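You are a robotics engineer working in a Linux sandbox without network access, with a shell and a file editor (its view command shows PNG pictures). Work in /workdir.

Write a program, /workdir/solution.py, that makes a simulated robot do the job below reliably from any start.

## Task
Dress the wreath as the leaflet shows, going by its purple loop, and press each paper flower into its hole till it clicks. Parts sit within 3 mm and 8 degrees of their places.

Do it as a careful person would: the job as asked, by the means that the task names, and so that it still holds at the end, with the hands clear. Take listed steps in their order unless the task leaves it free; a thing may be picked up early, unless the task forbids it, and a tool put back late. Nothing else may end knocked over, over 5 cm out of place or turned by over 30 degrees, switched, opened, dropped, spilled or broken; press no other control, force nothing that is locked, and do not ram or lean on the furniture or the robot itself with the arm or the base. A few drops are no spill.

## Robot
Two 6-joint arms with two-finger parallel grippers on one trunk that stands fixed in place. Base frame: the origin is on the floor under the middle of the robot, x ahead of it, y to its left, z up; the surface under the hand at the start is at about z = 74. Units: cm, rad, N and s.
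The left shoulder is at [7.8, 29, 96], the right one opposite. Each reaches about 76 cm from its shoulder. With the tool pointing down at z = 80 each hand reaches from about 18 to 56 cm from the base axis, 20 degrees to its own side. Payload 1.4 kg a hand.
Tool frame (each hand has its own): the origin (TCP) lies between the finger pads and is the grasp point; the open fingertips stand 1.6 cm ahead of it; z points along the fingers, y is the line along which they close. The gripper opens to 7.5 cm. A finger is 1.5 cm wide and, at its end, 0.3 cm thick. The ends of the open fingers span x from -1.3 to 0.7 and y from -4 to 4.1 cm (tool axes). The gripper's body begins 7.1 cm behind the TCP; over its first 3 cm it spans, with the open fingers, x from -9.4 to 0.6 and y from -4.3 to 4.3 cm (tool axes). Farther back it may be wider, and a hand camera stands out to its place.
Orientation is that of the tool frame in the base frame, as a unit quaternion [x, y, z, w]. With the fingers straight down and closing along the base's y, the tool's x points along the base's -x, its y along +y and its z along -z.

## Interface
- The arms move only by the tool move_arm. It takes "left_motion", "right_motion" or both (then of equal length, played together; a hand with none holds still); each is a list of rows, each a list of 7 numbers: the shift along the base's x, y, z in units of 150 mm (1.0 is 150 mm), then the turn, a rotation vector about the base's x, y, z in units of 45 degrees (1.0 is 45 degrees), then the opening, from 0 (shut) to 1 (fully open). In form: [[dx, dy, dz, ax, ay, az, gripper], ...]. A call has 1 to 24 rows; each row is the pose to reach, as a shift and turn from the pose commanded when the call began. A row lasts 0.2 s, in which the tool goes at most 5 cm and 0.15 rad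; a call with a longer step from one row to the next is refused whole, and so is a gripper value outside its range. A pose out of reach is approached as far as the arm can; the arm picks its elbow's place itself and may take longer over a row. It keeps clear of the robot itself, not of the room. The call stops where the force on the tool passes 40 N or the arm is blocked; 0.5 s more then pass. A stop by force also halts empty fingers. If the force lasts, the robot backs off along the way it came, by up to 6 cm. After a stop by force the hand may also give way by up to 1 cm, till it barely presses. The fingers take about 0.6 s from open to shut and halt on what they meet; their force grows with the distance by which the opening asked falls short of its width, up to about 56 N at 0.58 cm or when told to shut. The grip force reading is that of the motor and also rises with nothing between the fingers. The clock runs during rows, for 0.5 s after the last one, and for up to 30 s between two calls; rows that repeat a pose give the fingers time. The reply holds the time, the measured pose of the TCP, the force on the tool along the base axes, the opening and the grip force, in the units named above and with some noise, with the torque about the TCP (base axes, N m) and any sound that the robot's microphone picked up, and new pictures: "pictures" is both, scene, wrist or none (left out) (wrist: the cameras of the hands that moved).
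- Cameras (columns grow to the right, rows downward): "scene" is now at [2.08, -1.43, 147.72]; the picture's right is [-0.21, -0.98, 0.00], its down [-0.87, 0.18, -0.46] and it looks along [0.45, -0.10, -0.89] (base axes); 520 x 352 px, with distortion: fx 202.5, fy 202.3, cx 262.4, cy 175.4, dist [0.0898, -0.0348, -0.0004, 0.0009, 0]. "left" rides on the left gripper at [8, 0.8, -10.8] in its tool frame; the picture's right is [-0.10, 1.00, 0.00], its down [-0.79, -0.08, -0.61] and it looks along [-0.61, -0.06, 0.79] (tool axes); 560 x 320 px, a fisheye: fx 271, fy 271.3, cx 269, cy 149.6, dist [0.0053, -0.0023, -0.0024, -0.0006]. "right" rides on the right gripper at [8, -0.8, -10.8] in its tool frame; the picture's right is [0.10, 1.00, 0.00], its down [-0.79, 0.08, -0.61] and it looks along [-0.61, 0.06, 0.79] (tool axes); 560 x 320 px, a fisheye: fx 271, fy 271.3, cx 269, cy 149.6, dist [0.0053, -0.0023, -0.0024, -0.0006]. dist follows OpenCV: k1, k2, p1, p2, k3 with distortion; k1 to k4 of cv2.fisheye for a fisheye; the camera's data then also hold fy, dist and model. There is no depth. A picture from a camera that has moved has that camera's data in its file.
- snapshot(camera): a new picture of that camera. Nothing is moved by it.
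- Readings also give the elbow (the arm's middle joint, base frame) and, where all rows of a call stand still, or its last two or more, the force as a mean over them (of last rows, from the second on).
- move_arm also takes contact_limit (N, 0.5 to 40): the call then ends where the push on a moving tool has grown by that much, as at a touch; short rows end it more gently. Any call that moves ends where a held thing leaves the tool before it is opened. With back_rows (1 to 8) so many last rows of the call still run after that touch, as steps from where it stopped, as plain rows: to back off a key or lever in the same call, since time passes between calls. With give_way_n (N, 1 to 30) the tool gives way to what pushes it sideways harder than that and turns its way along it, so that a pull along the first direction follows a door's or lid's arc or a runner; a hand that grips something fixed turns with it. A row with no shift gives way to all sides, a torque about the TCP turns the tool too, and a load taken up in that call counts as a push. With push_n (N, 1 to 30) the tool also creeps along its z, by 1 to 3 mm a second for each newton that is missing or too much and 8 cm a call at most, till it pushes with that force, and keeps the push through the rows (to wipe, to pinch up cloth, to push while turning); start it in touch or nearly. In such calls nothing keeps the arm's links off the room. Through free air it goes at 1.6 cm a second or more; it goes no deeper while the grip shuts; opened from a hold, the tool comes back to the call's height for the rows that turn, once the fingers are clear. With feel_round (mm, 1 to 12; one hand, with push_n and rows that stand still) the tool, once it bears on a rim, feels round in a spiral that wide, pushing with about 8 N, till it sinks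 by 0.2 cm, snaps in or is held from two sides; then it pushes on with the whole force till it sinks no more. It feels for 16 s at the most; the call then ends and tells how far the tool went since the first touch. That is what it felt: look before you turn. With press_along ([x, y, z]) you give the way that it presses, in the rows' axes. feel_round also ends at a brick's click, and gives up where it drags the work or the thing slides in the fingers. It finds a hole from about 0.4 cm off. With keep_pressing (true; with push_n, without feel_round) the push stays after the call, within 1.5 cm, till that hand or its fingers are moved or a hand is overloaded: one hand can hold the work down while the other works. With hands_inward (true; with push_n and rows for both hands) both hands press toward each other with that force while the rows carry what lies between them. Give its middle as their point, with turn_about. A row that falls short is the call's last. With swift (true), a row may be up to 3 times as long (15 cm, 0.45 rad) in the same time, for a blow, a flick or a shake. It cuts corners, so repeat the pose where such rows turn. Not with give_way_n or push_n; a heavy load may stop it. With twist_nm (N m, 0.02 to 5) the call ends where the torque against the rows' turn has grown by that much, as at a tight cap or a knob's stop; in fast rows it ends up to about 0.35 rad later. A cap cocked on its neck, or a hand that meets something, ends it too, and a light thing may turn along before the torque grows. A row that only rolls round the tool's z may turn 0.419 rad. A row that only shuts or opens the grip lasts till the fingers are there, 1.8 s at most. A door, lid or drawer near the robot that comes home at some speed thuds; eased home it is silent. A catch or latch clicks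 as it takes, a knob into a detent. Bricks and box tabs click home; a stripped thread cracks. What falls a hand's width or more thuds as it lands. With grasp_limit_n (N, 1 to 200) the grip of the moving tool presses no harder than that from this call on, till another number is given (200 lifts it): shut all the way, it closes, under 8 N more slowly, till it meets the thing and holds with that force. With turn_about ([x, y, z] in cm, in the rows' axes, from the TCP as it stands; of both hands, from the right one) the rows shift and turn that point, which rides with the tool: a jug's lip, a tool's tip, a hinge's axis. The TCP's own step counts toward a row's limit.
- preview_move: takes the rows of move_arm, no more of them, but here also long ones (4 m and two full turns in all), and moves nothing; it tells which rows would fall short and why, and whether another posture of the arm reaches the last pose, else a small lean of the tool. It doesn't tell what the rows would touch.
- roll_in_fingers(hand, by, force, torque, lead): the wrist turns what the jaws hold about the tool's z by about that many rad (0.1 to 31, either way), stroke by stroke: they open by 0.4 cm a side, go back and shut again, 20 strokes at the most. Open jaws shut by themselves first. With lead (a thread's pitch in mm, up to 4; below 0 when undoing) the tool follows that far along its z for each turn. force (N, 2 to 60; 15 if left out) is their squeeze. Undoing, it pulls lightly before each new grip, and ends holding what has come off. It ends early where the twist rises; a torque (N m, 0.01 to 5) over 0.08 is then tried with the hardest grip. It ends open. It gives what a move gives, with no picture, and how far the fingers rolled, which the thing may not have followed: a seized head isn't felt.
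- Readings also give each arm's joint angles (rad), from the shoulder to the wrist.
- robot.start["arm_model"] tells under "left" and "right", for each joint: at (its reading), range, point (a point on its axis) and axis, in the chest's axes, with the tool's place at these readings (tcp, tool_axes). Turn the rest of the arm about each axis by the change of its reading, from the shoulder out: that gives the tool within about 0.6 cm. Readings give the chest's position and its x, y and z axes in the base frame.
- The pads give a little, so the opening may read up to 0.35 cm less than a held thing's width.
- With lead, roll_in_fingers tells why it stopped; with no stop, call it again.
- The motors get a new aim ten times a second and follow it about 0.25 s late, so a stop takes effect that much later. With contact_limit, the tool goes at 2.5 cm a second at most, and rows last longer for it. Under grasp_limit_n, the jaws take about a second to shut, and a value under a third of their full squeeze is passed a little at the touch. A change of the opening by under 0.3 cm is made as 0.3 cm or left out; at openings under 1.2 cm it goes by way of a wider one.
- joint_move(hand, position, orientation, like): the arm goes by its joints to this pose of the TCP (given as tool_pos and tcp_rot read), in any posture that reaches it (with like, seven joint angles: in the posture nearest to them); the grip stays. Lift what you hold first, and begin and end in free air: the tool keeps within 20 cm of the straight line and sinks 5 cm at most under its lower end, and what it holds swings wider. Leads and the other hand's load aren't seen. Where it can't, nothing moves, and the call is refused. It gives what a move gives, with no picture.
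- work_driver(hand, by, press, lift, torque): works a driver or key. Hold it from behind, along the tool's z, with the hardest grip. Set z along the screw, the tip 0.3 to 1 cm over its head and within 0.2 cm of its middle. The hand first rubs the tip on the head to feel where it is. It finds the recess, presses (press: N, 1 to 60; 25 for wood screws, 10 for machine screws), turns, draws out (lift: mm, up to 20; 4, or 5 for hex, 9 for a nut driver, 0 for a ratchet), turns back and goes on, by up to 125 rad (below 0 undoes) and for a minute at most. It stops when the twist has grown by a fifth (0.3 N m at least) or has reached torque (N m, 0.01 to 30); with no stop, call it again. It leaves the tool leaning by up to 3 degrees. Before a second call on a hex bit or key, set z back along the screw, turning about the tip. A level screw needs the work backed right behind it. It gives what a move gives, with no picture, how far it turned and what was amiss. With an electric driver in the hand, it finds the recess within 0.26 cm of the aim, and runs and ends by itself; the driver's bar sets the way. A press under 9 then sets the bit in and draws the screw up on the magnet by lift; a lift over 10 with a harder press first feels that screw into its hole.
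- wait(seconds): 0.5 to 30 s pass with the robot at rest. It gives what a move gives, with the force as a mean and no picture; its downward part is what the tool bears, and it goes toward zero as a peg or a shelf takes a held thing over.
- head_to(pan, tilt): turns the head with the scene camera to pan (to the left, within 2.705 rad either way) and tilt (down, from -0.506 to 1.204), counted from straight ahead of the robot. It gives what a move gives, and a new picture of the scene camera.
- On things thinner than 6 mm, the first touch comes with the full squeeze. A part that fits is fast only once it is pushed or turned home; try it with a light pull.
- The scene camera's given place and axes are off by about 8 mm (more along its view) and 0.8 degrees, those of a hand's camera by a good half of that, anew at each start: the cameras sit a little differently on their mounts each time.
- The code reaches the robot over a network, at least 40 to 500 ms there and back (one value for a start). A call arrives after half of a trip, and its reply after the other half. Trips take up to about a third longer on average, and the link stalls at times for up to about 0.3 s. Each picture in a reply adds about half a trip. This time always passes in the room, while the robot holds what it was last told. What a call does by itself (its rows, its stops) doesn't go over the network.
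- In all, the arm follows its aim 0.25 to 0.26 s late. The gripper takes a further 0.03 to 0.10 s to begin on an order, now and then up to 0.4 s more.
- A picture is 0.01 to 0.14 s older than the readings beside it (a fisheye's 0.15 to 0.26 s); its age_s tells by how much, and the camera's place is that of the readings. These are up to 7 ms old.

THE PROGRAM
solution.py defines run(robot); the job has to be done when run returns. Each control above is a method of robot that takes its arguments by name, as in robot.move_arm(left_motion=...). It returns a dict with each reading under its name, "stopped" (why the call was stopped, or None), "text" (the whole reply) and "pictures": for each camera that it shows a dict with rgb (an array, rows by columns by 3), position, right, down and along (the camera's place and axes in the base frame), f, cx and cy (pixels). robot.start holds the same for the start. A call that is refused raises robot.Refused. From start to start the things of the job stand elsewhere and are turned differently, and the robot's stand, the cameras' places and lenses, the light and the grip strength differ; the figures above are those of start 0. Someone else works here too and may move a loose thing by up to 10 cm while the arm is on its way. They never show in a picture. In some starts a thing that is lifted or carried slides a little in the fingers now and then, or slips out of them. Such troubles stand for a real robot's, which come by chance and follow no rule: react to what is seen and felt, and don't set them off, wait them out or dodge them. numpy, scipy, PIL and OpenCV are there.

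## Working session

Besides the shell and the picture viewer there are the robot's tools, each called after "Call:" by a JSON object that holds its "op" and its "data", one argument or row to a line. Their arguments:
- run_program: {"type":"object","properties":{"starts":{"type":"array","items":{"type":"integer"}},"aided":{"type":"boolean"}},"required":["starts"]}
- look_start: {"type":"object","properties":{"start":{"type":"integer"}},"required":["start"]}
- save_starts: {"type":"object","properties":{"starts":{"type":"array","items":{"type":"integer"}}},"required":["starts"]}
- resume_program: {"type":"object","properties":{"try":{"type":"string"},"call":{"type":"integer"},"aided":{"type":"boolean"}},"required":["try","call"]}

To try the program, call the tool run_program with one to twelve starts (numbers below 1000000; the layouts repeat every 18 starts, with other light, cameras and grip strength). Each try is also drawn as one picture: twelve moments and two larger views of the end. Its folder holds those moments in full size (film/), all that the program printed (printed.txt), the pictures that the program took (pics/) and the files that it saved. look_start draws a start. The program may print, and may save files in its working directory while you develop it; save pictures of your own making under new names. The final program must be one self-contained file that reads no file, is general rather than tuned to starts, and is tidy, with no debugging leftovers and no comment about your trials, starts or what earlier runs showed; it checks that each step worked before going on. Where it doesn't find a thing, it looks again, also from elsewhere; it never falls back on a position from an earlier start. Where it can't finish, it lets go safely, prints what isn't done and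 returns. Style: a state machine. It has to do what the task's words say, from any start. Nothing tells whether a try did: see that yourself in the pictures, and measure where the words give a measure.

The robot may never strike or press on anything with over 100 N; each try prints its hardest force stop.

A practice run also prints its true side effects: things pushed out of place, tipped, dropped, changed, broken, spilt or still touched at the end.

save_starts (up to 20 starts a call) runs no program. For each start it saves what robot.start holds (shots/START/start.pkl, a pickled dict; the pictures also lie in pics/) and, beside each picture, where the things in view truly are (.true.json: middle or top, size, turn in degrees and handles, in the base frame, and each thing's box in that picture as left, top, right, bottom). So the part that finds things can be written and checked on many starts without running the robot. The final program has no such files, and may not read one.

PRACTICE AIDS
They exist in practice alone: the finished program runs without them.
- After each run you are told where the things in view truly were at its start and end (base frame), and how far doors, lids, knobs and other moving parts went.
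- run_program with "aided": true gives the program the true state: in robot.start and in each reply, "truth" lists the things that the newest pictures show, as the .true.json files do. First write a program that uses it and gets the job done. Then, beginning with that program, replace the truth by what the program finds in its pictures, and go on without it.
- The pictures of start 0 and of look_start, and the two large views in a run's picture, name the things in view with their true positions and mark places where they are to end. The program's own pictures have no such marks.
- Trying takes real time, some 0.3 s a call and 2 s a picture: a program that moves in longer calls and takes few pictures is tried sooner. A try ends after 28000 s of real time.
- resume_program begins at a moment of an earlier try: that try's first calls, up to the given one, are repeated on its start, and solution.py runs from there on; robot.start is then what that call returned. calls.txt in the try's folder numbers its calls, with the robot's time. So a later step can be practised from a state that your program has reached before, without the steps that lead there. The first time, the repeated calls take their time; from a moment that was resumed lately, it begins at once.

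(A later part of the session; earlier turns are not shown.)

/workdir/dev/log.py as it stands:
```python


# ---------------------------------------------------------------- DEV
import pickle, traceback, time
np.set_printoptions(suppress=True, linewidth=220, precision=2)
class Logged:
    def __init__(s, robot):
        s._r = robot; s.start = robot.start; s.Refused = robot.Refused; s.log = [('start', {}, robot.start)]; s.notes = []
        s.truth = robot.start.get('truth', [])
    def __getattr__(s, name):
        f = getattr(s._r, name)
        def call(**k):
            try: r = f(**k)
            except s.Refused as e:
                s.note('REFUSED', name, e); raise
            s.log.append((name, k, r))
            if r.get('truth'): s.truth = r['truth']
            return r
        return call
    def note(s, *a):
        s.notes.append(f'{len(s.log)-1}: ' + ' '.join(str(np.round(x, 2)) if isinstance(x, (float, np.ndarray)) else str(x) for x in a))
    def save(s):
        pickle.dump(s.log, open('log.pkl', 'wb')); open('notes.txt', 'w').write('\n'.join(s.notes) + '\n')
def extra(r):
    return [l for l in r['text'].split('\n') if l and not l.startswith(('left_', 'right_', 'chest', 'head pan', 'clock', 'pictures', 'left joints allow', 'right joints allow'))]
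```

```bash
cd /workdir; ls; ls src dev v runs; wc -l src/*.py dev/exp.py dev/log.py; cat dev/mk.sh; cat src/p1_geometry.py
```

```text
__pycache__
dev
pics
runs
shots
solution.py
src
start0
v
dev:
base0.py
base1.py
e1.py
e2.py
e3.py
e4.py
e5.py
e6.py
e7.py
e8.py
e9.py
exp.py
kin0.py
log.py
mk.sh
vis0.py

runs:
002_start1
003_start0
005_start3
005_start5
006_start12
006_start13
006_start3
006_start5
007_start12
008_start12
008_start7
009_start12
009_start5
010_start13
010_start3
011_start3
012_start3

src:
p1_geometry.py
p2_camera.py
p3_arm.py
p4_wreath.py
p5_flowers.py

v:
a.png
an1.py
an10.py
an11.py
an12.py
an13.py
an14.py
an15.py
an16.py
an17.py
an18.py
an19.py
an2.py
an20.py
an3.py
an4.py
an5.py
an6.py
an7.py
an8.py
an9.py
b.png
load.py
m0.png
m1.png
m2.png
mont.py
pics.py
s0_left.png
s0_right.png
s0_scene.png
s1_left.png
s1_right.png
s1_scene.png
tr.py
truth.txt
  168 src/p1_geometry.py
  121 src/p2_camera.py
  180 src/p3_arm.py
   91 src/p4_wreath.py
  111 src/p5_flowers.py
   60 dev/exp.py
   25 dev/log.py
  756 total
#!/bin/bash
cd /workdir; cat src/p*.py dev/log.py dev/exp.py "$@" > solution.py; python3 -m py_compile solution.py
import functools
import itertools
from collections import namedtuple

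import numpy as np
import cv2
from scipy.optimize import least_squares, linear_sum_assignment
from scipy.spatial.transform import Rotation

SIDES = ("left", "right")
UP = np.array([0.0, 0.0, 1.0])

# Sizes of the work, in cm.
TABLE_Z = 74.0
RING_TOP = TABLE_Z + 1.9
RING_RADIUS = 10.8
HOLES = 15
EYELET_WIDTH = 1.3
PEG = 1.4

# Profiles are rows of height over the peg's tip and radius.
PEG_PROFILE = np.array([[0, 0.12], [0.15, 0.21], [0.35, 0.27], [1.0, 0.27]])
COLLAR_PROFILE = np.array([[PEG, 0.58], [1.7, 0.6]])
CALYX_PROFILE = np.array([[PEG, 0.52], [2.55, 1.0]])

# A kind of flower: its bloom as seen, the height and width of the bloom's widest ring, its whole height,
# and the tilts at which it lies on its peg and on its side.
Kind = namedtuple("Kind", "bloom waist width height lying sideways")
ROSE = Kind(np.array([[2.55, 1.0], [3.3, 1.6], [4.1, 1.8], [4.6, 1.0]]), 3.6, 3.8, 4.7, 1.1, 1.76)
KINDS = {"red": ROSE, "white": ROSE,
         "pink": Kind(np.array([[2.55, 1.0], [3.2, 2.0], [4.0, 2.3], [4.9, 1.0]]), 3.5, 4.7, 5.0, 0.98, 1.9),
         "blue": Kind(np.array([[2.55, 1.3], [3.3, 2.2], [4.3, 2.0], [5.1, 0.8]]), 3.6, 4.5, 5.2, 0.98, 1.9),
         "yellow": Kind(np.array([[2.55, 1.3], [3.0, 1.7], [3.8, 1.4], [4.3, 0.6]]), 3.15, 3.8, 4.4, 1.03, 1.99)}

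# Colours as their shares of red and blue, once the table's wood has been brought to WOOD.
WOOD = np.array([153.0, 125.0, 86.0])
TINTS = {"pink": (0.45, 0.33), "blue": (0.22, 0.45), "yellow": (0.50, 0.08), "red": (0.63, 0.20),
         "white": (0.335, 0.325), "purple": (0.33, 0.44), "green": (0.31, 0.21),
         "wood": (0.425, 0.235), "shade": (0.49, 0.18)}

FINGERTIPS = np.array([[0.3, -3.9, 1.65], [0.3, 3.9, 1.65]])  # in the tool frame, fully open


# ---------------------------------------------------------------- geometry

def rot(axis, angle):
    """Rotation matrices about a coordinate axis (0, 1 or 2)."""
    angle = np.asarray(angle, float)
    i, j = (axis + 1) % 3, (axis + 2) % 3
    R = np.zeros(angle.shape + (3, 3))
    R[..., axis, axis] = 1
    R[..., i, i] = R[..., j, j] = np.cos(angle)
    R[..., j, i] = np.sin(angle)
    R[..., i, j] = -np.sin(angle)
    return R


def turn(vector):
    return Rotation.from_rotvec(vector).as_matrix()


def apply(R, v):
    return (R @ np.asarray(v, float)[..., None])[..., 0]


def norm(v):
    return np.linalg.norm(v, axis=-1)


def unit(v):
    return v / np.maximum(norm(v), 1e-9)[..., None]


def wrap(angle):
    return (angle + np.pi) % (2 * np.pi) - np.pi


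def bearing(v):
    return np.arctan2(v[..., 1], v[..., 0])


def grid(*axes):
    return [a.ravel() for a in np.meshgrid(*axes, indexing="ij")]


def stance(heading, lean):
    """Tool axes with a level closing line. The fingers lean toward the heading; the camera trails."""
    return rot(2, heading) @ rot(1, np.pi - np.asarray(lean))


def hand_parts(opening):
    """Corners of the two fingers and of the palm, in the tool frame."""
    finger = np.array([[0.8, 0, 1.7], [0.8, 0.3, 1.7], [-0.5, 0, 1.7], [-0.5, 0.3, 1.7], [0.8, 1.7, -4], [0.8, 1.9, -7],
                       [0.8, 0, -7], [-7, 0, -5.5], [-7, 1.7, -5.5]]) + [0, opening / 2, 0]
    return [finger, finger * [1, -1, 1], np.stack(grid([-9.4, 0.8], [-5.5, 0, 5.5], [-11, -6.1]), -1)]


class Chain:
    """Closed-form kinematics of one arm, for arrays of poses.

    The six angles are: heading, shoulder, elbow and wrist pitch, wrist swing, roll."""

    USED = [0, 1, 3, 4, 5, 6]

    def __init__(self, start, side):
        model = start["arm_model"][side]
        chest, axes = np.array(start["chest position"]), np.array(start["chest axes"]).T
        point = np.array(model["point"])[self.USED] @ axes.T + chest
        axis = np.array(model["axis"])[self.USED] @ axes.T
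        R = Rotation.from_matrix(axes @ np.array(model["tool_axes"]).T).as_matrix()
        wrist = point[5] + axis[5] * ((point[4] - point[5]) @ axis[5])
        self.base = np.r_[point[0, :2], point[1, 2]]
        self.offset = norm(point[1] - self.base)
        self.tool = R.T @ (axes @ np.array(model["tcp"]) + chest - wrist)
        heading = bearing(wrist - self.base)
        plane = rot(2, heading)
        links = np.diff(np.vstack([point[1:4], wrist]), axis=0) @ plane
        self.lengths = np.hypot(links[:, 0], links[:, 2])
        upper, fore, _ = np.arctan2(links[:, 0], links[:, 2])
        pitch, swing, roll = self._wrist_angles(plane.T @ R)
        at = np.array([heading, upper, fore - upper, pitch - fore, swing, roll])
        own_axes = np.array([UP] + [plane[:, 1]] * 3 + [(plane @ rot(1, pitch))[:, 0], R[:, 2]])
        self.sign = np.sign((own_axes * axis).sum(1))
        self.zero = at - self.sign * np.array(model["at"])[self.USED]
        self.limits = np.sort(np.array(model["range"])[self.USED] * self.sign[:, None] + self.zero[:, None])
        self.limits[2, 0] = 0.15  # a straight elbow is singular

    @staticmethod
    def _wrist_angles(M):
        return (np.arctan2(M[..., 0, 2], M[..., 2, 2]) % (2 * np.pi),
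                -np.arcsin(np.clip(M[..., 1, 2], -1, 1)), np.arctan2(M[..., 1, 0], M[..., 1, 1]))

    def angles(self, readings):
        return np.array(readings)[self.USED] * self.sign + self.zero

    def joints(self, a):
        """Places of the elbow, the wrist's pitch joint and the wrist's centre."""
        pitch = np.cumsum(a[..., 1:4], -1)
        r = self.offset + np.cumsum(self.lengths * np.sin(pitch), -1)
        z = np.cumsum(self.lengths * np.cos(pitch), -1)
        return self.base + np.stack([r * np.cos(a[..., :1]), r * np.sin(a[..., :1]), z], -1)

    def forward(self, a):
        R = rot(2, a[..., 0]) @ rot(1, a[..., 1:4].sum(-1)) @ rot(0, a[..., 4]) @ rot(2, a[..., 5])
        return self.joints(a)[..., 2, :] + R @ self.tool, R

    def inverse(self, p, R):
        w = p - R @ self.tool - self.base
        heading = bearing(w)
        pitch, swing, roll = self._wrist_angles(rot(2, -heading) @ R)
        l1, l2, l3 = self.lengths
        r = norm(w[..., :2]) - self.offset - l3 * np.sin(pitch)
        z = w[..., 2] - l3 * np.cos(pitch)
        elbow = np.arccos(np.clip((r * r + z * z - l1 * l1 - l2 * l2) / (2 * l1 * l2), -1, 1))
        upper = np.arctan2(r, z) - np.arctan2(l2 * np.sin(elbow), l1 + l2 * np.cos(elbow))
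        return np.stack([heading, upper, elbow, pitch - upper - elbow, swing, roll], -1)

    def room(self, a):
        """Angle left to the nearest joint limit; negative out of reach."""
        return np.minimum(a - self.limits[:, 0], self.limits[:, 1] - a).min(-1)

    def load(self, a):
        """Rough gravity torques (N m) on the joints."""
        s = np.sin(np.cumsum(a[..., 1:4], -1))
        wrist = 1.1 * s[..., 2] + 0.5 * s[..., 2] * np.cos(a[..., 4])
        elbow = wrist + 4.8 * s[..., 1]
        none = np.zeros_like(wrist)
        return np.stack([none, elbow + 8.1 * s[..., 0], elbow, wrist, none, none], -1)
```

```bash
cd /workdir; cat src/p2_camera.py src/p3_arm.py
```

```text
# ---------------------------------------------------------------- pictures

def balance(rgb):
    """Scale the channels so that the table's wood has one colour in every picture."""
    sample = rgb[::3, ::3].reshape(-1, 3) + 0.5
    red, blue = sample[:, 0] / sample[:, 1], sample[:, 2] / sample[:, 1]
    wood = (red > 1.08) & (red < 1.6) & (blue > 0.48) & (blue < 0.8) & (sample[:, 1] > 40)
    if wood.sum() < 200:
        return rgb.astype(np.float32)
    seen = np.array([np.median(red[wood]), 1, np.median(blue[wood])]) * np.median(sample[wood, 1])
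    return (rgb * WOOD / seen).astype(np.float32)


def tints(rgb):
    """How much each pixel belongs to each named colour."""
    rgb = cv2.GaussianBlur(rgb, (0, 0), 0.6)
    total = rgb.sum(-1) + 15
    off = ((rgb[..., ::2] + 5) / total[..., None])[..., None, :] - np.array(list(TINTS.values()), np.float32)
    far = (off * off).sum(-1) + off.sum(-1) ** 2
    share = np.exp((far.min(-1, keepdims=True) - far) / 0.004)
    shares = dict(zip(TINTS, np.moveaxis(share / share.sum(-1, keepdims=True), -1, 0)))
    shares["white"] = shares["white"] * np.clip((total - 130) / 120, 0, 1)
    shares["calyx"] = shares["green"] * np.clip((290 - total) / 80, 0, 1)
    return shares


def sample(image, pixels):
    flat = pixels.reshape(-1, pixels.shape[-2], 2).astype(np.float32)
    return cv2.remap(image, flat, None, cv2.INTER_LINEAR).reshape(pixels.shape[:-1] + image.shape[2:])


class View:
    """A picture with its lens and the best known pose of its camera."""

    def __init__(self, picture, arm=None):
        self.rgb = balance(picture["rgb"])
        self.focal = np.array([picture["f"], picture["fy"]])
        self.centre = np.array([picture["cx"], picture["cy"]])
        self.dist = np.array(picture["dist"])
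        self.fisheye = picture["model"] == "fisheye"
        self.position = np.array(picture["position"], float)
        self.axes = np.array([picture["right"], picture["down"], picture["along"]], float).T
        self.arm = arm
        if arm:
            self.angles, self.heading, self.opening = arm.angles, arm.heading.copy(), arm.opening
            self.place()

    def place(self):
        self.position, self.axes = self.arm.camera(self.angles, self.heading)

    def tints(self):
        return tints(self.rgb)

    def clear(self):
        """1 where the picture shows the room, 0 where the camera's own hand may be."""
        mask = np.ones(self.rgb.shape[:2], np.float32)
        if self.arm:
            place, axes = self.arm.camera_mount()
            for part in hand_parts(self.opening):
                hull = cv2.convexHull(self.pixels((part - place) @ axes).astype(np.int32))
                cv2.fillConvexPoly(mask, hull, 0)
        return cv2.erode(mask, np.ones((7, 7)))

    def _distort(self, xy):
        r2, k = (xy * xy).sum(-1, keepdims=True), self.dist
        if self.fisheye:
            return xy * (1 + r2 * (k[0] + r2 * (k[1] + r2 * (k[2] + r2 * k[3]))))
        return xy * (1 + r2 * (k[0] + r2 * k[1])) + 2 * xy * (xy @ k[[3, 2]])[..., None] + r2 * k[[3, 2]]

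    def pixels(self, v):
        """Pixels of points given in the camera's axes."""
        if self.fisheye:
            r = np.maximum(norm(v[..., :2]), 1e-9)
            xy = v[..., :2] * (np.minimum(np.arctan2(r, v[..., 2]), 1.6) / r)[..., None]
        else:
            xy = np.clip(v[..., :2] / np.maximum(v[..., 2:], 1e-3), -1.5, 1.5)
        return self._distort(xy) * self.focal + self.centre

    def project(self, points):
        return self.pixels((points - self.position) @ self.axes)

    def rays(self, pixels):
        """Unit rays through pixels, in the base frame."""
        seen = (np.asarray(pixels, float) - self.centre) / self.focal
        xy = seen.copy()
        for _ in range(8):
            xy += seen - self._distort(xy)
        r = norm(xy)[..., None]
        v = np.concatenate([xy * np.sinc(r / np.pi), np.cos(r)] if self.fisheye else [xy, np.ones_like(r)], -1)
        return unit(v) @ self.axes.T

    def on_level(self, pixels, z):
        d = self.rays(pixels)
        return self.position + d * (z - self.position[2]) / np.minimum(d[..., 2:], -0.02)

    def inside(self, pixels, margin=0):
        size = np.array(self.rgb.shape[1::-1])
        return ((pixels >= margin) & (pixels < size - 1 - margin)).all(-1)


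def find_eyelets(view):
    """Pixels of the round brass islands in the wreath's green."""
    zoom = 3
    r, g, b = cv2.split(cv2.resize(cv2.GaussianBlur(view.rgb, (0, 0), 0.5), None, fx=zoom, fy=zoom, interpolation=cv2.INTER_CUBIC))
    green = (g - r > 0.05 * (g + r + 10)) & (g > 1.15 * b)
    count, labels, stats, centres = cv2.connectedComponentsWithStats((~green).astype(np.uint8), connectivity=4)
    found = []
    for i in range(1, count):
        x, y, w, h, area = stats[i]
        if not 60 < area < 9000 or min(w, h) < 5 or min(x, y) == 0 or x + w == r.shape[1] or y + h == r.shape[0]:
            continue
        spread = np.sqrt(np.linalg.eigvalsh(np.cov(np.nonzero(labels[y:y + h, x:x + w] == i))))
        pixel = (centres[i] - 1) / zoom
        width = 4 * spread[1] / zoom / view.focal[0] * norm(view.on_level(pixel, RING_TOP) - view.position)
        if area > 0.95 * 4 * np.pi * spread.prod() and 0.75 < width / EYELET_WIDTH < 1.35:
            found.append(pixel)
    return np.array(found).reshape(-1, 2)


# ---------------------------------------------------------------- arms

class Arm:
    """One arm: calibrated kinematics, and motions that allow for the joints' friction."""

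    SAG = np.radians([0, 0.04, 0.25, 0.4, 0, 0])  # per N m
    PLAY = np.radians([0.12, 0.03, 0, 0, 0.1, 0.09])
    # Spread of what calibration finds: joint zeros, camera shift, camera turn, elbow sag, shift of the whole arm.
    SPREAD = np.r_[0.01, 0.007, 0.012, 0.05, 0.04, 0.04, [0.5] * 3, [0.01] * 3, 0.0012, [2.0] * 3]
    STIFFNESS = np.array([80, 80, 80, 10, 10, 10.0])  # N m per rad
    FULL_OPENING = 7.5

    def __init__(self, link, side):
        self.link, self.side = link, side
        self.chain = Chain(link.state, side)
        self.sense = 1 if side == "left" else -1
        self.errors = np.zeros(len(self.SPREAD))
        self.heading = np.zeros(6)  # the way in which each joint last moved
        self.landing = np.array([0, 0, 0, 0.017, 0.013, 0])  # how far short of their command the wrist joints stop
        self.angles = self.command = self.chain.angles(self.reading("joint angles"))
        self.grip = min(1.0, self.opening / self.FULL_OPENING)
        p, R = self.chain.forward(self.angles)
        view = View(link.state["pictures"][side])
        self.mount = R.T @ (view.position - p), Rotation.from_matrix(R.T @ view.axes).as_matrix()

    def reading(self, name):
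        return self.link.state[f"{self.side}_{name}"]

    @property
    def opening(self):
        return self.reading("opening")

    def update(self):
        angles = self.chain.angles(self.reading("joint angles"))
        self.heading += np.clip((angles - self.angles) / 0.003, -2, 2) * (np.abs(angles - self.angles) > 0.0015)
        self.heading, self.angles = np.clip(self.heading, -1, 1), angles

    # True poses from read angles, and back.

    def _deviation(self, a, heading, errors):
        sag = self.SAG + np.array([0, 0, errors[12], 0, 0, 0])
        return errors[:6] + sag * (self.chain.load(a) - [0, 8, 5, 0, 0, 0]) - self.PLAY * heading

    def pose(self, a=None, heading=0.0, errors=None):
        if a is None:
            a, heading = self.angles, self.heading
        errors = self.errors if errors is None else errors
        p, R = self.chain.forward(a + self._deviation(a, heading, errors))
        return p + errors[13:], R

    def solve(self, p, R):
        a = self.chain.inverse(p - self.errors[13:], R)
        return a - self._deviation(a, 0.0, self.errors)

    def camera_mount(self, errors=None):
        errors = self.errors if errors is None else errors
        return self.mount[0] + errors[6:9], turn(errors[9:12]) @ self.mount[1]

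    def camera(self, a, heading=0.0, errors=None):
        p, R = self.pose(a, heading, errors)
        place, axes = self.camera_mount(errors)
        return p + R @ place, R @ axes

    # Motions.

    def _lead(self, a, way):
        """How far the command has to be ahead of joints that move this way."""
        load = self.chain.load(a)[1]
        friction = np.array([0.006, 0.005 + 0.0022 * abs(load), 0.017, 0.015, 0.014, 0.012])
        return friction * way - [0, 0.0007 * load - 0.003, 0.004, 0, 0, 0]

    def send(self, commands, rest=0, **options):
        """Play commanded joint angles as rows. False where the robot cut the motion short."""
        rows = [self.command]
        for a in commands:
            a = np.clip(a, self.chain.limits[:, 0] + 0.01, self.chain.limits[:, 1] - 0.01)
            p, R = self.chain.forward(np.linspace(rows[-1], a, 9))
            size = max(norm(np.diff(p, axis=0)).max() / 4.6,
                       Rotation.from_matrix(R[1:] @ R[:-1].transpose(0, 2, 1)).magnitude().max() / 0.14)
            rows.extend(np.linspace(rows[-1], a, max(1, int(np.ceil(8 * size))) + 1)[1:])
        rows = np.array(rows[1:] + rows[-1:] * rest)
        for part in np.array_split(rows, -(-len(rows) // 24)):
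            p0, R0 = self.chain.forward(self.command)
            p, R = self.chain.forward(part)
            motion = np.c_[(p - p0) / 15, Rotation.from_matrix(R @ R0.T).as_rotvec() / (np.pi / 4),
                           np.full(len(p), self.grip)]
            reply = self.link.call("move_arm", **{f"{self.side}_motion": motion.tolist()}, **options)
            self.command = part[-1]
            if reply["stopped"] or "out of reach" in reply["text"]:
                self.resume()
                return False
        return True

    def resume(self):
        """Give the robot an absolute pose, so that the commanded one is known again."""
        p, R = self.chain.forward(self.angles)
        self.command = self.angles
        try:
            self.link.call("joint_move", hand=self.side, position=p.tolist(),
                           orientation=Rotation.from_matrix(R).as_quat().tolist())
        except self.link.robot.Refused:
            pass

    def follow(self, path, rest=0, **options):
        """Lead the joints through these angles, one row each."""
        path = np.vstack([self.angles, path])
        way, commands = np.zeros(6), []
        for i in range(1, len(path)):
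            ahead = path[min(i + 2, len(path) - 1)] - path[max(0, min(i - 1, len(path) - 4))]
            way = np.where(np.abs(ahead) > 0.001, np.sign(ahead), way)
            if i == 1:
                commands.append(path[0] + self._lead(path[0], way))
            commands.append(path[i] + self._lead(path[i], way))
        return self.send(commands, rest, **options)

    def go(self, a, rest=0):
        """Straight through joint space, at full speed but for the last bit."""
        near = a - (a - self.angles) * min(0.3, 0.03 / max(np.abs(a - self.angles).max(), 1e-6))
        return self.follow([near, a], rest)

    def line(self, p, R=None, step=1.0, rest=0, **options):
        """Move the tool along a straight line, by this much a row."""
        p0, R0 = self.pose(self.angles)
        R = R0 if R is None else R
        swing = Rotation.from_matrix(R @ R0.T).as_rotvec()
        t = np.linspace(0, 1, 2 + int(max(norm(p - p0), 20 * norm(swing)) / step))[1:, None]
        path = self.solve(p0 + t * (p - p0), turn(t * swing) @ R0)
        return self.chain.room(path).min() > -0.05 and self.follow(path, rest, **options)

    def jacobian(self, point):
        """How a point of the tool moves with each joint, in cm per rad."""
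        p, R = self.pose()
        moved = self.pose(self.angles + 1e-4 * np.eye(6), self.heading)
        return (moved[0] + moved[1] @ point - p - R @ point).T / 1e-4

    def land(self, change, tolerance, tries=7):
        """Turn the two wrist joints exactly. They stick, so each try backs off and comes in anew."""
        goal = self.angles + change - self.PLAY * (self.heading - 1)
        bias = self.landing
        for _ in range(tries):
            off = np.abs(goal - self.angles) > tolerance
            off[[0, 1, 2, 5]] = False
            if not off.any():
                break
            rest = self.angles + self._lead(self.angles, 0)
            aim = np.where(off, goal + bias, rest)
            self.send([aim - 0.05 * off, aim - 0.05 * off, aim - 0.02 * off, aim - 0.008 * off, aim], rest=1)
            bias += 0.4 * off * np.clip(goal - self.angles, -0.008, 0.008)
        return goal - self.angles

    def press(self, point, forces, rest=0):
        """Command the joints so far ahead that a point of the tool, which cannot move, pushes with these forces."""
        J = self.jacobian(point) / 100
        return self.send([self.angles + force @ J / self.STIFFNESS for force in forces], rest)

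    def set_grip(self, opening, rest=3, **options):
        self.grip = float(np.clip(opening / self.FULL_OPENING, 0, 1))
        return self.send([self.command], rest, **options)

    def look(self):
        return View(self.link.call("snapshot", camera=self.side)["pictures"][self.side], self)


class Link:
    """The robot's controls, with its latest readings and what it has heard."""

    def __init__(self, robot):
        self.robot, self.state = robot, robot.start
        self.arms = {}
        self.arms = {side: Arm(self, side) for side in SIDES}

    def call(self, control, **arguments):
        reply = getattr(self.robot, control)(**arguments)
        if "clock" in reply:
            self.state = reply
            for arm in self.arms.values():
                arm.update()
        return reply
```

```bash
cd /workdir; cat src/p4_wreath.py src/p5_flowers.py dev/log.py dev/exp.py
```

```text
# ---------------------------------------------------------------- wreath and calibration

PITCH = 2 * np.pi / HOLES


def hole_places(ring):
    """The holes, clockwise from the loop, of a ring given as x, y and the loop's bearing."""
    a = ring[2] - PITCH * (np.arange(HOLES) + 0.5)
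    return np.c_[ring[0] + RING_RADIUS * np.cos(a), ring[1] + RING_RADIUS * np.sin(a), np.full(HOLES, RING_TOP)]


def number_eyelets(view, loop):
    """Pixels and numbers of the eyelets in a view of most of the ring, wherever that lies."""
    pixels = find_eyelets(view)
    if len(pixels) < 7:
        return None
    P = view.on_level(pixels, RING_TOP)[:, :2]
    trios = P[np.array(list(itertools.combinations(range(len(P)), 3)))]
    chords = trios[:, 1:] - trios[:, :1]
    centres = trios[:, 0] + apply(np.linalg.pinv(chords), (chords ** 2).sum(-1) / 2)
    radii = norm(centres - trios[:, 0])
    misses = np.abs(norm(P - centres[:, None]) - radii[:, None])
    best = np.argmin(np.minimum(misses, 0.7).sum(1) + 99 * (np.abs(radii / RING_RADIUS - 1) > 0.2))
    near = misses[best] < 0.9
    pixels, steps = pixels[near], (loop - bearing(P[near] - centres[best])) / PITCH - 0.5
    phase = np.angle(np.exp(2j * np.pi * steps).sum()) / (2 * np.pi)
    numbers = np.round(steps - phase).astype(int) % HOLES
    ring = np.r_[centres[best], loop - phase * PITCH]
    while len(numbers) >= 7:
        holes = hole_places(ring)[numbers] - view.position
        fit = least_squares(lambda x: (view.pixels((holes - x[:3]) @ turn(x[3:]) @ view.axes) - pixels).ravel(),
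                            np.zeros(6), loss="soft_l1", f_scale=0.5)
        errors = norm(fit.fun.reshape(-1, 2))
        if errors.max() < 0.8:
            return pixels, numbers, ring
        pixels, numbers = np.delete(pixels, errors.argmax(), 0), np.delete(numbers, errors.argmax())
    return None


def find_fingertips(views):
    """Pixels of the two open fingertips: what stays grey while the background changes."""
    arm, view, zoom = views[0].arm, views[0], 4
    place, axes = arm.mount
    stack = np.array([v.rgb for v in views], np.float32)
    warmth = np.median((stack.max(-1) - stack[..., 2]) / (stack.max(-1) + 10), 0)
    tips = []
    for tip in FINGERTIPS:
        guess = view.pixels((tip - place) @ axes)
        back = unit(view.pixels((tip - [0, 0, 1.5] - place) @ axes) - guess)
        x, y = (guess - 36).astype(int)
        crop = cv2.resize(warmth[y:y + 90, x:x + 72], None, fx=zoom, fy=zoom, interpolation=cv2.INTER_CUBIC)
        _, labels, stats, _ = cv2.connectedComponentsWithStats((crop < np.percentile(crop, [5, 60]).mean()).astype(np.uint8))
        finger = (np.argwhere(labels == 1 + stats[1:, 4].argmax())[:, ::-1] - 1.5) / zoom + [x, y]
        depth = finger @ back
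        end = np.sort(depth)[8]
        middle = finger[depth < end + 4].mean(0)
        tips.append(middle + back * (end - middle @ back))
    return np.array(tips)


def fit_arm(arm, sights, tips=None):
    """Fit an arm's errors to sights of the ring: (view, pixels, numbers, ring as first seen).

    The ring may have been moved once between two of them. Gives its last pose and the misfit in pixels."""
    count = len(arm.SPREAD)
    usual = arm.chain.inverse(np.array([32.0, 20.0 * arm.sense, 92.0]), stance(0.0, 0.0))

    def misses(x, moved_at):
        errors, out = x[:count] * arm.SPREAD, []
        for i, (view, pixels, numbers, _) in enumerate(sights):
            position, axes = arm.camera(view.angles, view.heading, errors)
            ring = x[count:count + 3] + (x[count + 3:] if i < moved_at else 0)
            miss = view.pixels((hole_places(ring)[numbers] - position) @ axes) - pixels
            out.append((miss - 0.8 * miss.mean(0)).ravel() / 0.3)
        if tips is not None:
            place, axes = arm.camera_mount(errors)
            out.append((sights[0][0].pixels((FINGERTIPS - place) @ axes) - tips).ravel() / 1.5)
        out.append((arm.pose(usual, 0.0, errors)[0] - arm.chain.forward(usual)[0]) / 0.6)  # the readings' own claim
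        return np.concatenate(out + [x[:count], x[count + 3:] * [0.1, 0.1, 10]])

    def fit(moved_at):
        start = np.r_[arm.errors / arm.SPREAD, sights[-1][3], 0, 0, 0]
        return least_squares(misses, start, args=(moved_at,), max_nfev=15)

    best = fit(0)
    if np.mean(best.fun ** 2) > 1.5:
        best = min([best] + [fit(i) for i in range(1, len(sights))], key=lambda f: f.cost + 30 * f.x[-3:].any())
    arm.errors = best.x[:count] * arm.SPREAD
    return best.x[count:count + 3], np.sqrt(np.mean(best.fun ** 2))


# ---------------------------------------------------------------- flowers

def direction(tilt, azimuth):
    return np.stack([np.sin(tilt) * np.cos(azimuth), np.sin(tilt) * np.sin(azimuth), np.cos(tilt)], -1)


def lathe(profile, tip, axis, count=16):
    """Points on the circles of a profile, for one pose or an array of them."""
    side = unit(np.cross(axis, [0.8, 0.6, 0.1]))[..., None, :]
    height, angle = grid(np.arange(len(profile)), np.arange(count) * 2 * np.pi / count)
    spokes = np.cos(angle)[:, None] * side + np.sin(angle)[:, None] * np.cross(axis[..., None, :], side)
    return tip[..., None, :] + profile[height, :1] * axis[..., None, :] + profile[height, 1:] * spokes


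class Glimpse:
    """The part of a view that shows one flower."""

    SPOTS = np.stack(grid(*[np.linspace(-3.2, 3.2, 33)] * 2), -1)  # cm, across the line of sight
    NORMALS = rot(2, np.arange(32) * np.pi / 16)[:, :2, 0].T

    def __init__(self, view, colour, guess):
        self.kind, self.eye = KINDS[colour], view.position
        self.range = norm(guess - self.eye)
        tint = view.tints[colour] * view.clear
        for reach in (3.2, 2.8, 2.6, 2.6, 2.6):
            self.ray = unit(guess - self.eye)
            self.across = np.linalg.svd(self.ray[None])[2][1:]
            pixels = view.project(guess + self.SPOTS @ self.across)
            bloom = sample(tint, pixels) ** 3 * (norm(self.SPOTS) < reach)
            guess = guess + bloom @ self.SPOTS @ self.across / (bloom.sum() + 0.1)
        self.clear = sample(view.clear, pixels)
        self.seen = np.array([sample(view.tints[name], pixels) for name in (colour, "calyx")]) * self.clear
        self.good = 30 < bloom.sum() < 500 and self.clear[norm(self.SPOTS) < 2].mean() > 0.8

    def cover(self, points):
        """The silhouette of the points' convex hull."""
        flat = self.range * ((points - self.eye) @ self.across.T) / ((points - self.eye) @ self.ray)[..., None]
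        outside = (self.SPOTS @ self.NORMALS - (flat @ self.NORMALS).max(-2, keepdims=True)).max(-1)
        return 0.5 - 0.5 * np.tanh(outside / 0.2)

    def draw(self, waist, axis):
        """Where bloom and calyx would show, for flowers in these poses."""
        tip = waist - self.kind.waist * axis
        bloom, calyx = (self.cover(lathe(profile, tip, axis)) for profile in (self.kind.bloom, CALYX_PROFILE))
        below = 0.5 + 0.5 * np.tanh(axis @ self.ray / 0.1)[..., None]
        return np.stack([bloom * (1 - calyx * below), calyx * (1 - bloom * (1 - below))], -2) * self.clear


def fit_flower(glimpses, guess):
    """Middle of the widest ring and axis that explain the glimpses best, and how much of the drawing is seen."""
    across = [g.across.T @ g.across for g in glimpses]
    waist = np.linalg.solve(sum(across) + 0.003 * np.eye(3), sum(A @ g.eye for A, g in zip(across, glimpses)) + 0.003 * guess)
    shifts = np.array([A @ (g.eye - waist) for A, g in zip(across, glimpses)])  # each view may be a little off
    count = np.arange(150)
    axes = direction(np.arccos(1 - count / 74.5), 2.4 * count)
    costs = sum(((g.draw(waist + shift, axes) - g.seen) ** 2).sum((1, 2)) for g, shift in zip(glimpses, shifts))

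    def misses(x):
        out = [(x[:3] - guess) / 3, [10 * (norm(x[3:6]) - 1)]]
        for g, shift in zip(glimpses, x[6:].reshape(-1, 3)):
            out += [(g.draw(x[:3] + shift, unit(x[3:6])) - g.seen).ravel(), g.across @ shift / 0.15, [g.ray @ shift]]
        return np.concatenate(out)

    first = axes[costs.argmin()]
    second = axes[np.argmin(costs + 1e6 * (axes @ first > 0.8))]
    fits = [least_squares(misses, np.r_[waist, axis, shifts.ravel()], max_nfev=12, ftol=1e-3) for axis in (first, second)]
    x = min(fits, key=lambda fit: fit.cost).x
    waist, axis, shifts = x[:3], unit(x[3:6]), x[6:].reshape(-1, 3)
    drawn = np.array([g.draw(waist + shift, axis) for g, shift in zip(glimpses, shifts)])
    return waist, axis, shifts, (drawn * [g.seen for g in glimpses]).sum() / (drawn ** 2).sum()


def outline(pixels, spacing=1.0):
    """Evenly spaced points round a convex hull, with their outward normals."""
    hull = cv2.convexHull(pixels.astype(np.float32))[:, 0]
    hull = np.vstack([hull, hull[:1]])
    run = np.r_[0, np.cumsum(norm(np.diff(hull, axis=0)))]
    at = np.arange(0, run[-1], spacing)
    points = np.c_[np.interp(at, run, hull[:, 0]), np.interp(at, run, hull[:, 1])]
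    along = unit(np.roll(points, -1, 0) - np.roll(points, 1, 0))
    return points, along[:, ::-1] * [1, -1]


def locate_peg(view, tip, axis, reach=8):
    """Pixel of a peg's tip near where it is expected, from the edges of collar and peg, and their strength."""
    r, g, b = cv2.split(cv2.GaussianBlur(view.rgb, (0, 0), 0.6))
    image = np.dstack([np.sqrt(r + g + b) / 5, 10 * (g - r) / (g + r + 20)])
    end, base = view.project(np.array([tip, tip + PEG * axis]))
    up = unit(base - end)

    def edges(profile):
        points, normals = outline(view.project(lathe(profile, tip, axis)))
        lower = normals @ up < 0.3
        return points[lower], normals[lower]

    def steps(points, normals):
        return sample(image, points + normals) - sample(image, points - normals)

    points, normals = edges(COLLAR_PROFILE)
    shifts = np.stack(grid(*[np.arange(-reach, reach + 0.1, 0.5)] * 2), -1)
    shift = shifts[np.argmax(np.tanh(steps(points + shifts[:, None], normals)[..., 0]).mean(1))]
    points, normals = edges(PEG_PROFILE)
    share = np.clip((base - points) @ up / norm(base - end), 0, 1)[:, None]
    across, swing, along = grid(np.arange(-1.5, 1.6, 0.5), np.arange(-3, 3.1, 0.25), np.arange(-3, 3.1, 0.25))
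    side = up[::-1] * [1, -1]
    moved = points + shift + (across[:, None, None] + swing[:, None, None] * share) * side + along[:, None, None] * share * up
    strength = np.tanh(norm(steps(moved, normals))).mean(1)
    best = np.argmax(strength - 0.01 * across ** 2 - 0.002 * (swing ** 2 + along ** 2))
    return end + shift + (across[best] + swing[best]) * side + along[best] * up, base + shift, strength[best]


# ---------------------------------------------------------------- DEV
import pickle, traceback, time
np.set_printoptions(suppress=True, linewidth=220, precision=2)
class Logged:
    def __init__(s, robot):
        s._r = robot; s.start = robot.start; s.Refused = robot.Refused; s.log = [('start', {}, robot.start)]; s.notes = []
        s.truth = robot.start.get('truth', [])
    def __getattr__(s, name):
        f = getattr(s._r, name)
        def call(**k):
            try: r = f(**k)
            except s.Refused as e:
                s.note('REFUSED', name, e); raise
            s.log.append((name, k, r))
            if r.get('truth'): s.truth = r['truth']
            return r
        return call
    def note(s, *a):
        s.notes.append(f'{len(s.log)-1}: ' + ' '.join(str(np.round(x, 2)) if isinstance(x, (float, np.ndarray)) else str(x) for x in a))
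    def save(s):
        pickle.dump(s.log, open('log.pkl', 'wb')); open('notes.txt', 'w').write('\n'.join(s.notes) + '\n')
def extra(r):
    return [l for l in r['text'].split('\n') if l and not l.startswith(('left_', 'right_', 'chest', 'head pan', 'clock', 'pictures', 'left joints allow', 'right joints allow'))]
def true_ring(W):
    a = np.radians(W['yaw'] + 90); return np.array([W['centre'][0] - .9 * np.cos(a), W['centre'][1] - .9 * np.sin(a), a])
def calibrate_truth(link, R, side):
    arm = link.arms[side]
    W = [t for t in R.start['truth'] if 'leafy' in t['name']][0]; ring = true_ring(W)
    c = np.r_[ring[:2], RING_TOP]; rng = np.random.default_rng(0); n = 3000
    Rt = stance(bearing(c - arm.chain.base) + rng.uniform(-1.5, 1.5, n), rng.uniform(-.4, .7, n)) @ rot(2, rng.uniform(-.7, .7, n))
    look = unit(arm.mount[1] @ [0, -.25, 1]); p = c - apply(Rt, arm.mount[0] + look * rng.uniform(22, 36, n)[:, None])
    a = arm.solve(p, Rt); cam = p + Rt @ arm.mount[0]
    ok = (arm.chain.room(a) > .15) & (p[:, 2] > 87) & (cam[:, 2] > 88) & (p[:, 0] < ring[0] + 8) & ((Rt @ look)[:, 2] < -.6) & (cam[:, 0] > 18)
    a = a[ok]; ch = [a[np.argmin(norm(a - a.mean(0)))]]
    for _ in range(6): ch.append(a[np.argmax(norm((a[:, None] - np.array(ch)) * [2, 2, 2, 1, 1, .7]).min(1))])
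    ch.sort(key=lambda a: a[5]); sights = []; views = []
    for a in ch:
        hop(arm, a, rest=4); v = arm.look(); views.append(v); m = number_eyelets(v, ring[2])
        if m: sights.append((v, *m))
    got, q = fit_arm(arm, sights, find_fingertips(views))
    ring = true_ring(near(R, c, 'leafy'))
    arm.errors[13:15] += ring[:2] - got[:2]
    R.note('calib', side, len(sights), 'q', float(q), 'ring off', (got - ring) * [1, 1, 57.3], np.degrees(arm.errors[:6]), arm.errors[6:9], arm.errors[13:])
    R.note('ERRORS', side, arm.errors.tolist())
    return ring
def hop(arm, a, rest=0):
    for lift in (0, .15, .3, .45):
        mid = (arm.angles + a) / 2 - [0, lift, lift / 2, -1.5 * lift, 0, 0]
        p, M = arm.chain.forward(np.vstack([np.linspace(arm.angles, mid, 9), np.linspace(mid, a, 9)]))
        z = np.minimum(p[:, 2], (p + M @ arm.mount[0])[:, 2])
        if z.min() > min(85, z[0] - .3, z[-1] - .3): break
    if lift: arm.go(mid)
    return arm.go(a, rest)
def park(link, side):
    arm = link.arms[side]; hop(arm, np.array([1.25 * arm.sense, -.1, 1.5, 1.5, 0, 0]))
def state(link, R, side, tag=''):
    arm = link.arms[side]; p, M = arm.pose(); r = link.state
    R.note(tag, 'p', p, 'lean', float(np.degrees(np.arccos(-M[2, 2]))), 'lag', ((arm.angles - arm.command) * 1000).round().astype(int), 'F', r[side + '_wrist_force'], 'o', r[side + '_opening'], r[side + '_gripper_force'], r['stopped'] or '', extra(r) or '')
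def near(R, p, name='head'):
    T = [t for t in R.truth if name in t['name']]
    if not T: return None
    return min(T, key=lambda t: norm(np.array(t['centre']) - p))
def tell(R, p):
    t = near(R, p); W = near(R, p, 'leafy')
    if t: R.note('   truth', t['name'][:5], t['centre'], 'tilt', t['tilt'], 'foot', t['foot_top_z'][0], 'wreath', W and W['centre'][:2], W and W['yaw'])
    return t
def restore(R, run, call):
    "link as it was after that call of an earlier try"
    L = pickle.load(open(f'/workdir/runs/{run}/log.pkl', 'rb')); now = R.start; R.start = L[0][2]; link = Link(R); R.start = now
    cmd = {s: link.arms[s].chain.forward(link.arms[s].angles) for s in SIDES}
    for name, k, r in L[1:call + 1]:
        if 'clock' in r:
            link.state = r
            for a in link.arms.values(): a.update()
        if name == 'joint_move': cmd[k['hand']] = np.array(k['position']), Rotation.from_quat(k['orientation']).as_matrix()
        for s in SIDES:
            if s + '_motion' in k:
                m = np.array(k[s + '_motion'][-1]); cmd[s] = cmd[s][0] + 15 * m[:3], turn(m[3:6] * np.pi / 4) @ cmd[s][1]; link.arms[s].grip = m[6]
    for s in SIDES: link.arms[s].command = link.arms[s].chain.inverse(*cmd[s])
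    for l in open(f'/workdir/runs/{run}/notes.txt'):
        if 'ERRORS' in l: link.arms[l.split()[2]].errors = np.array(eval(l[l.index('['):]))
    R.note('restored', list(now.keys())[-6:], link.state['clock'], now.get('clock'))
    return link
```

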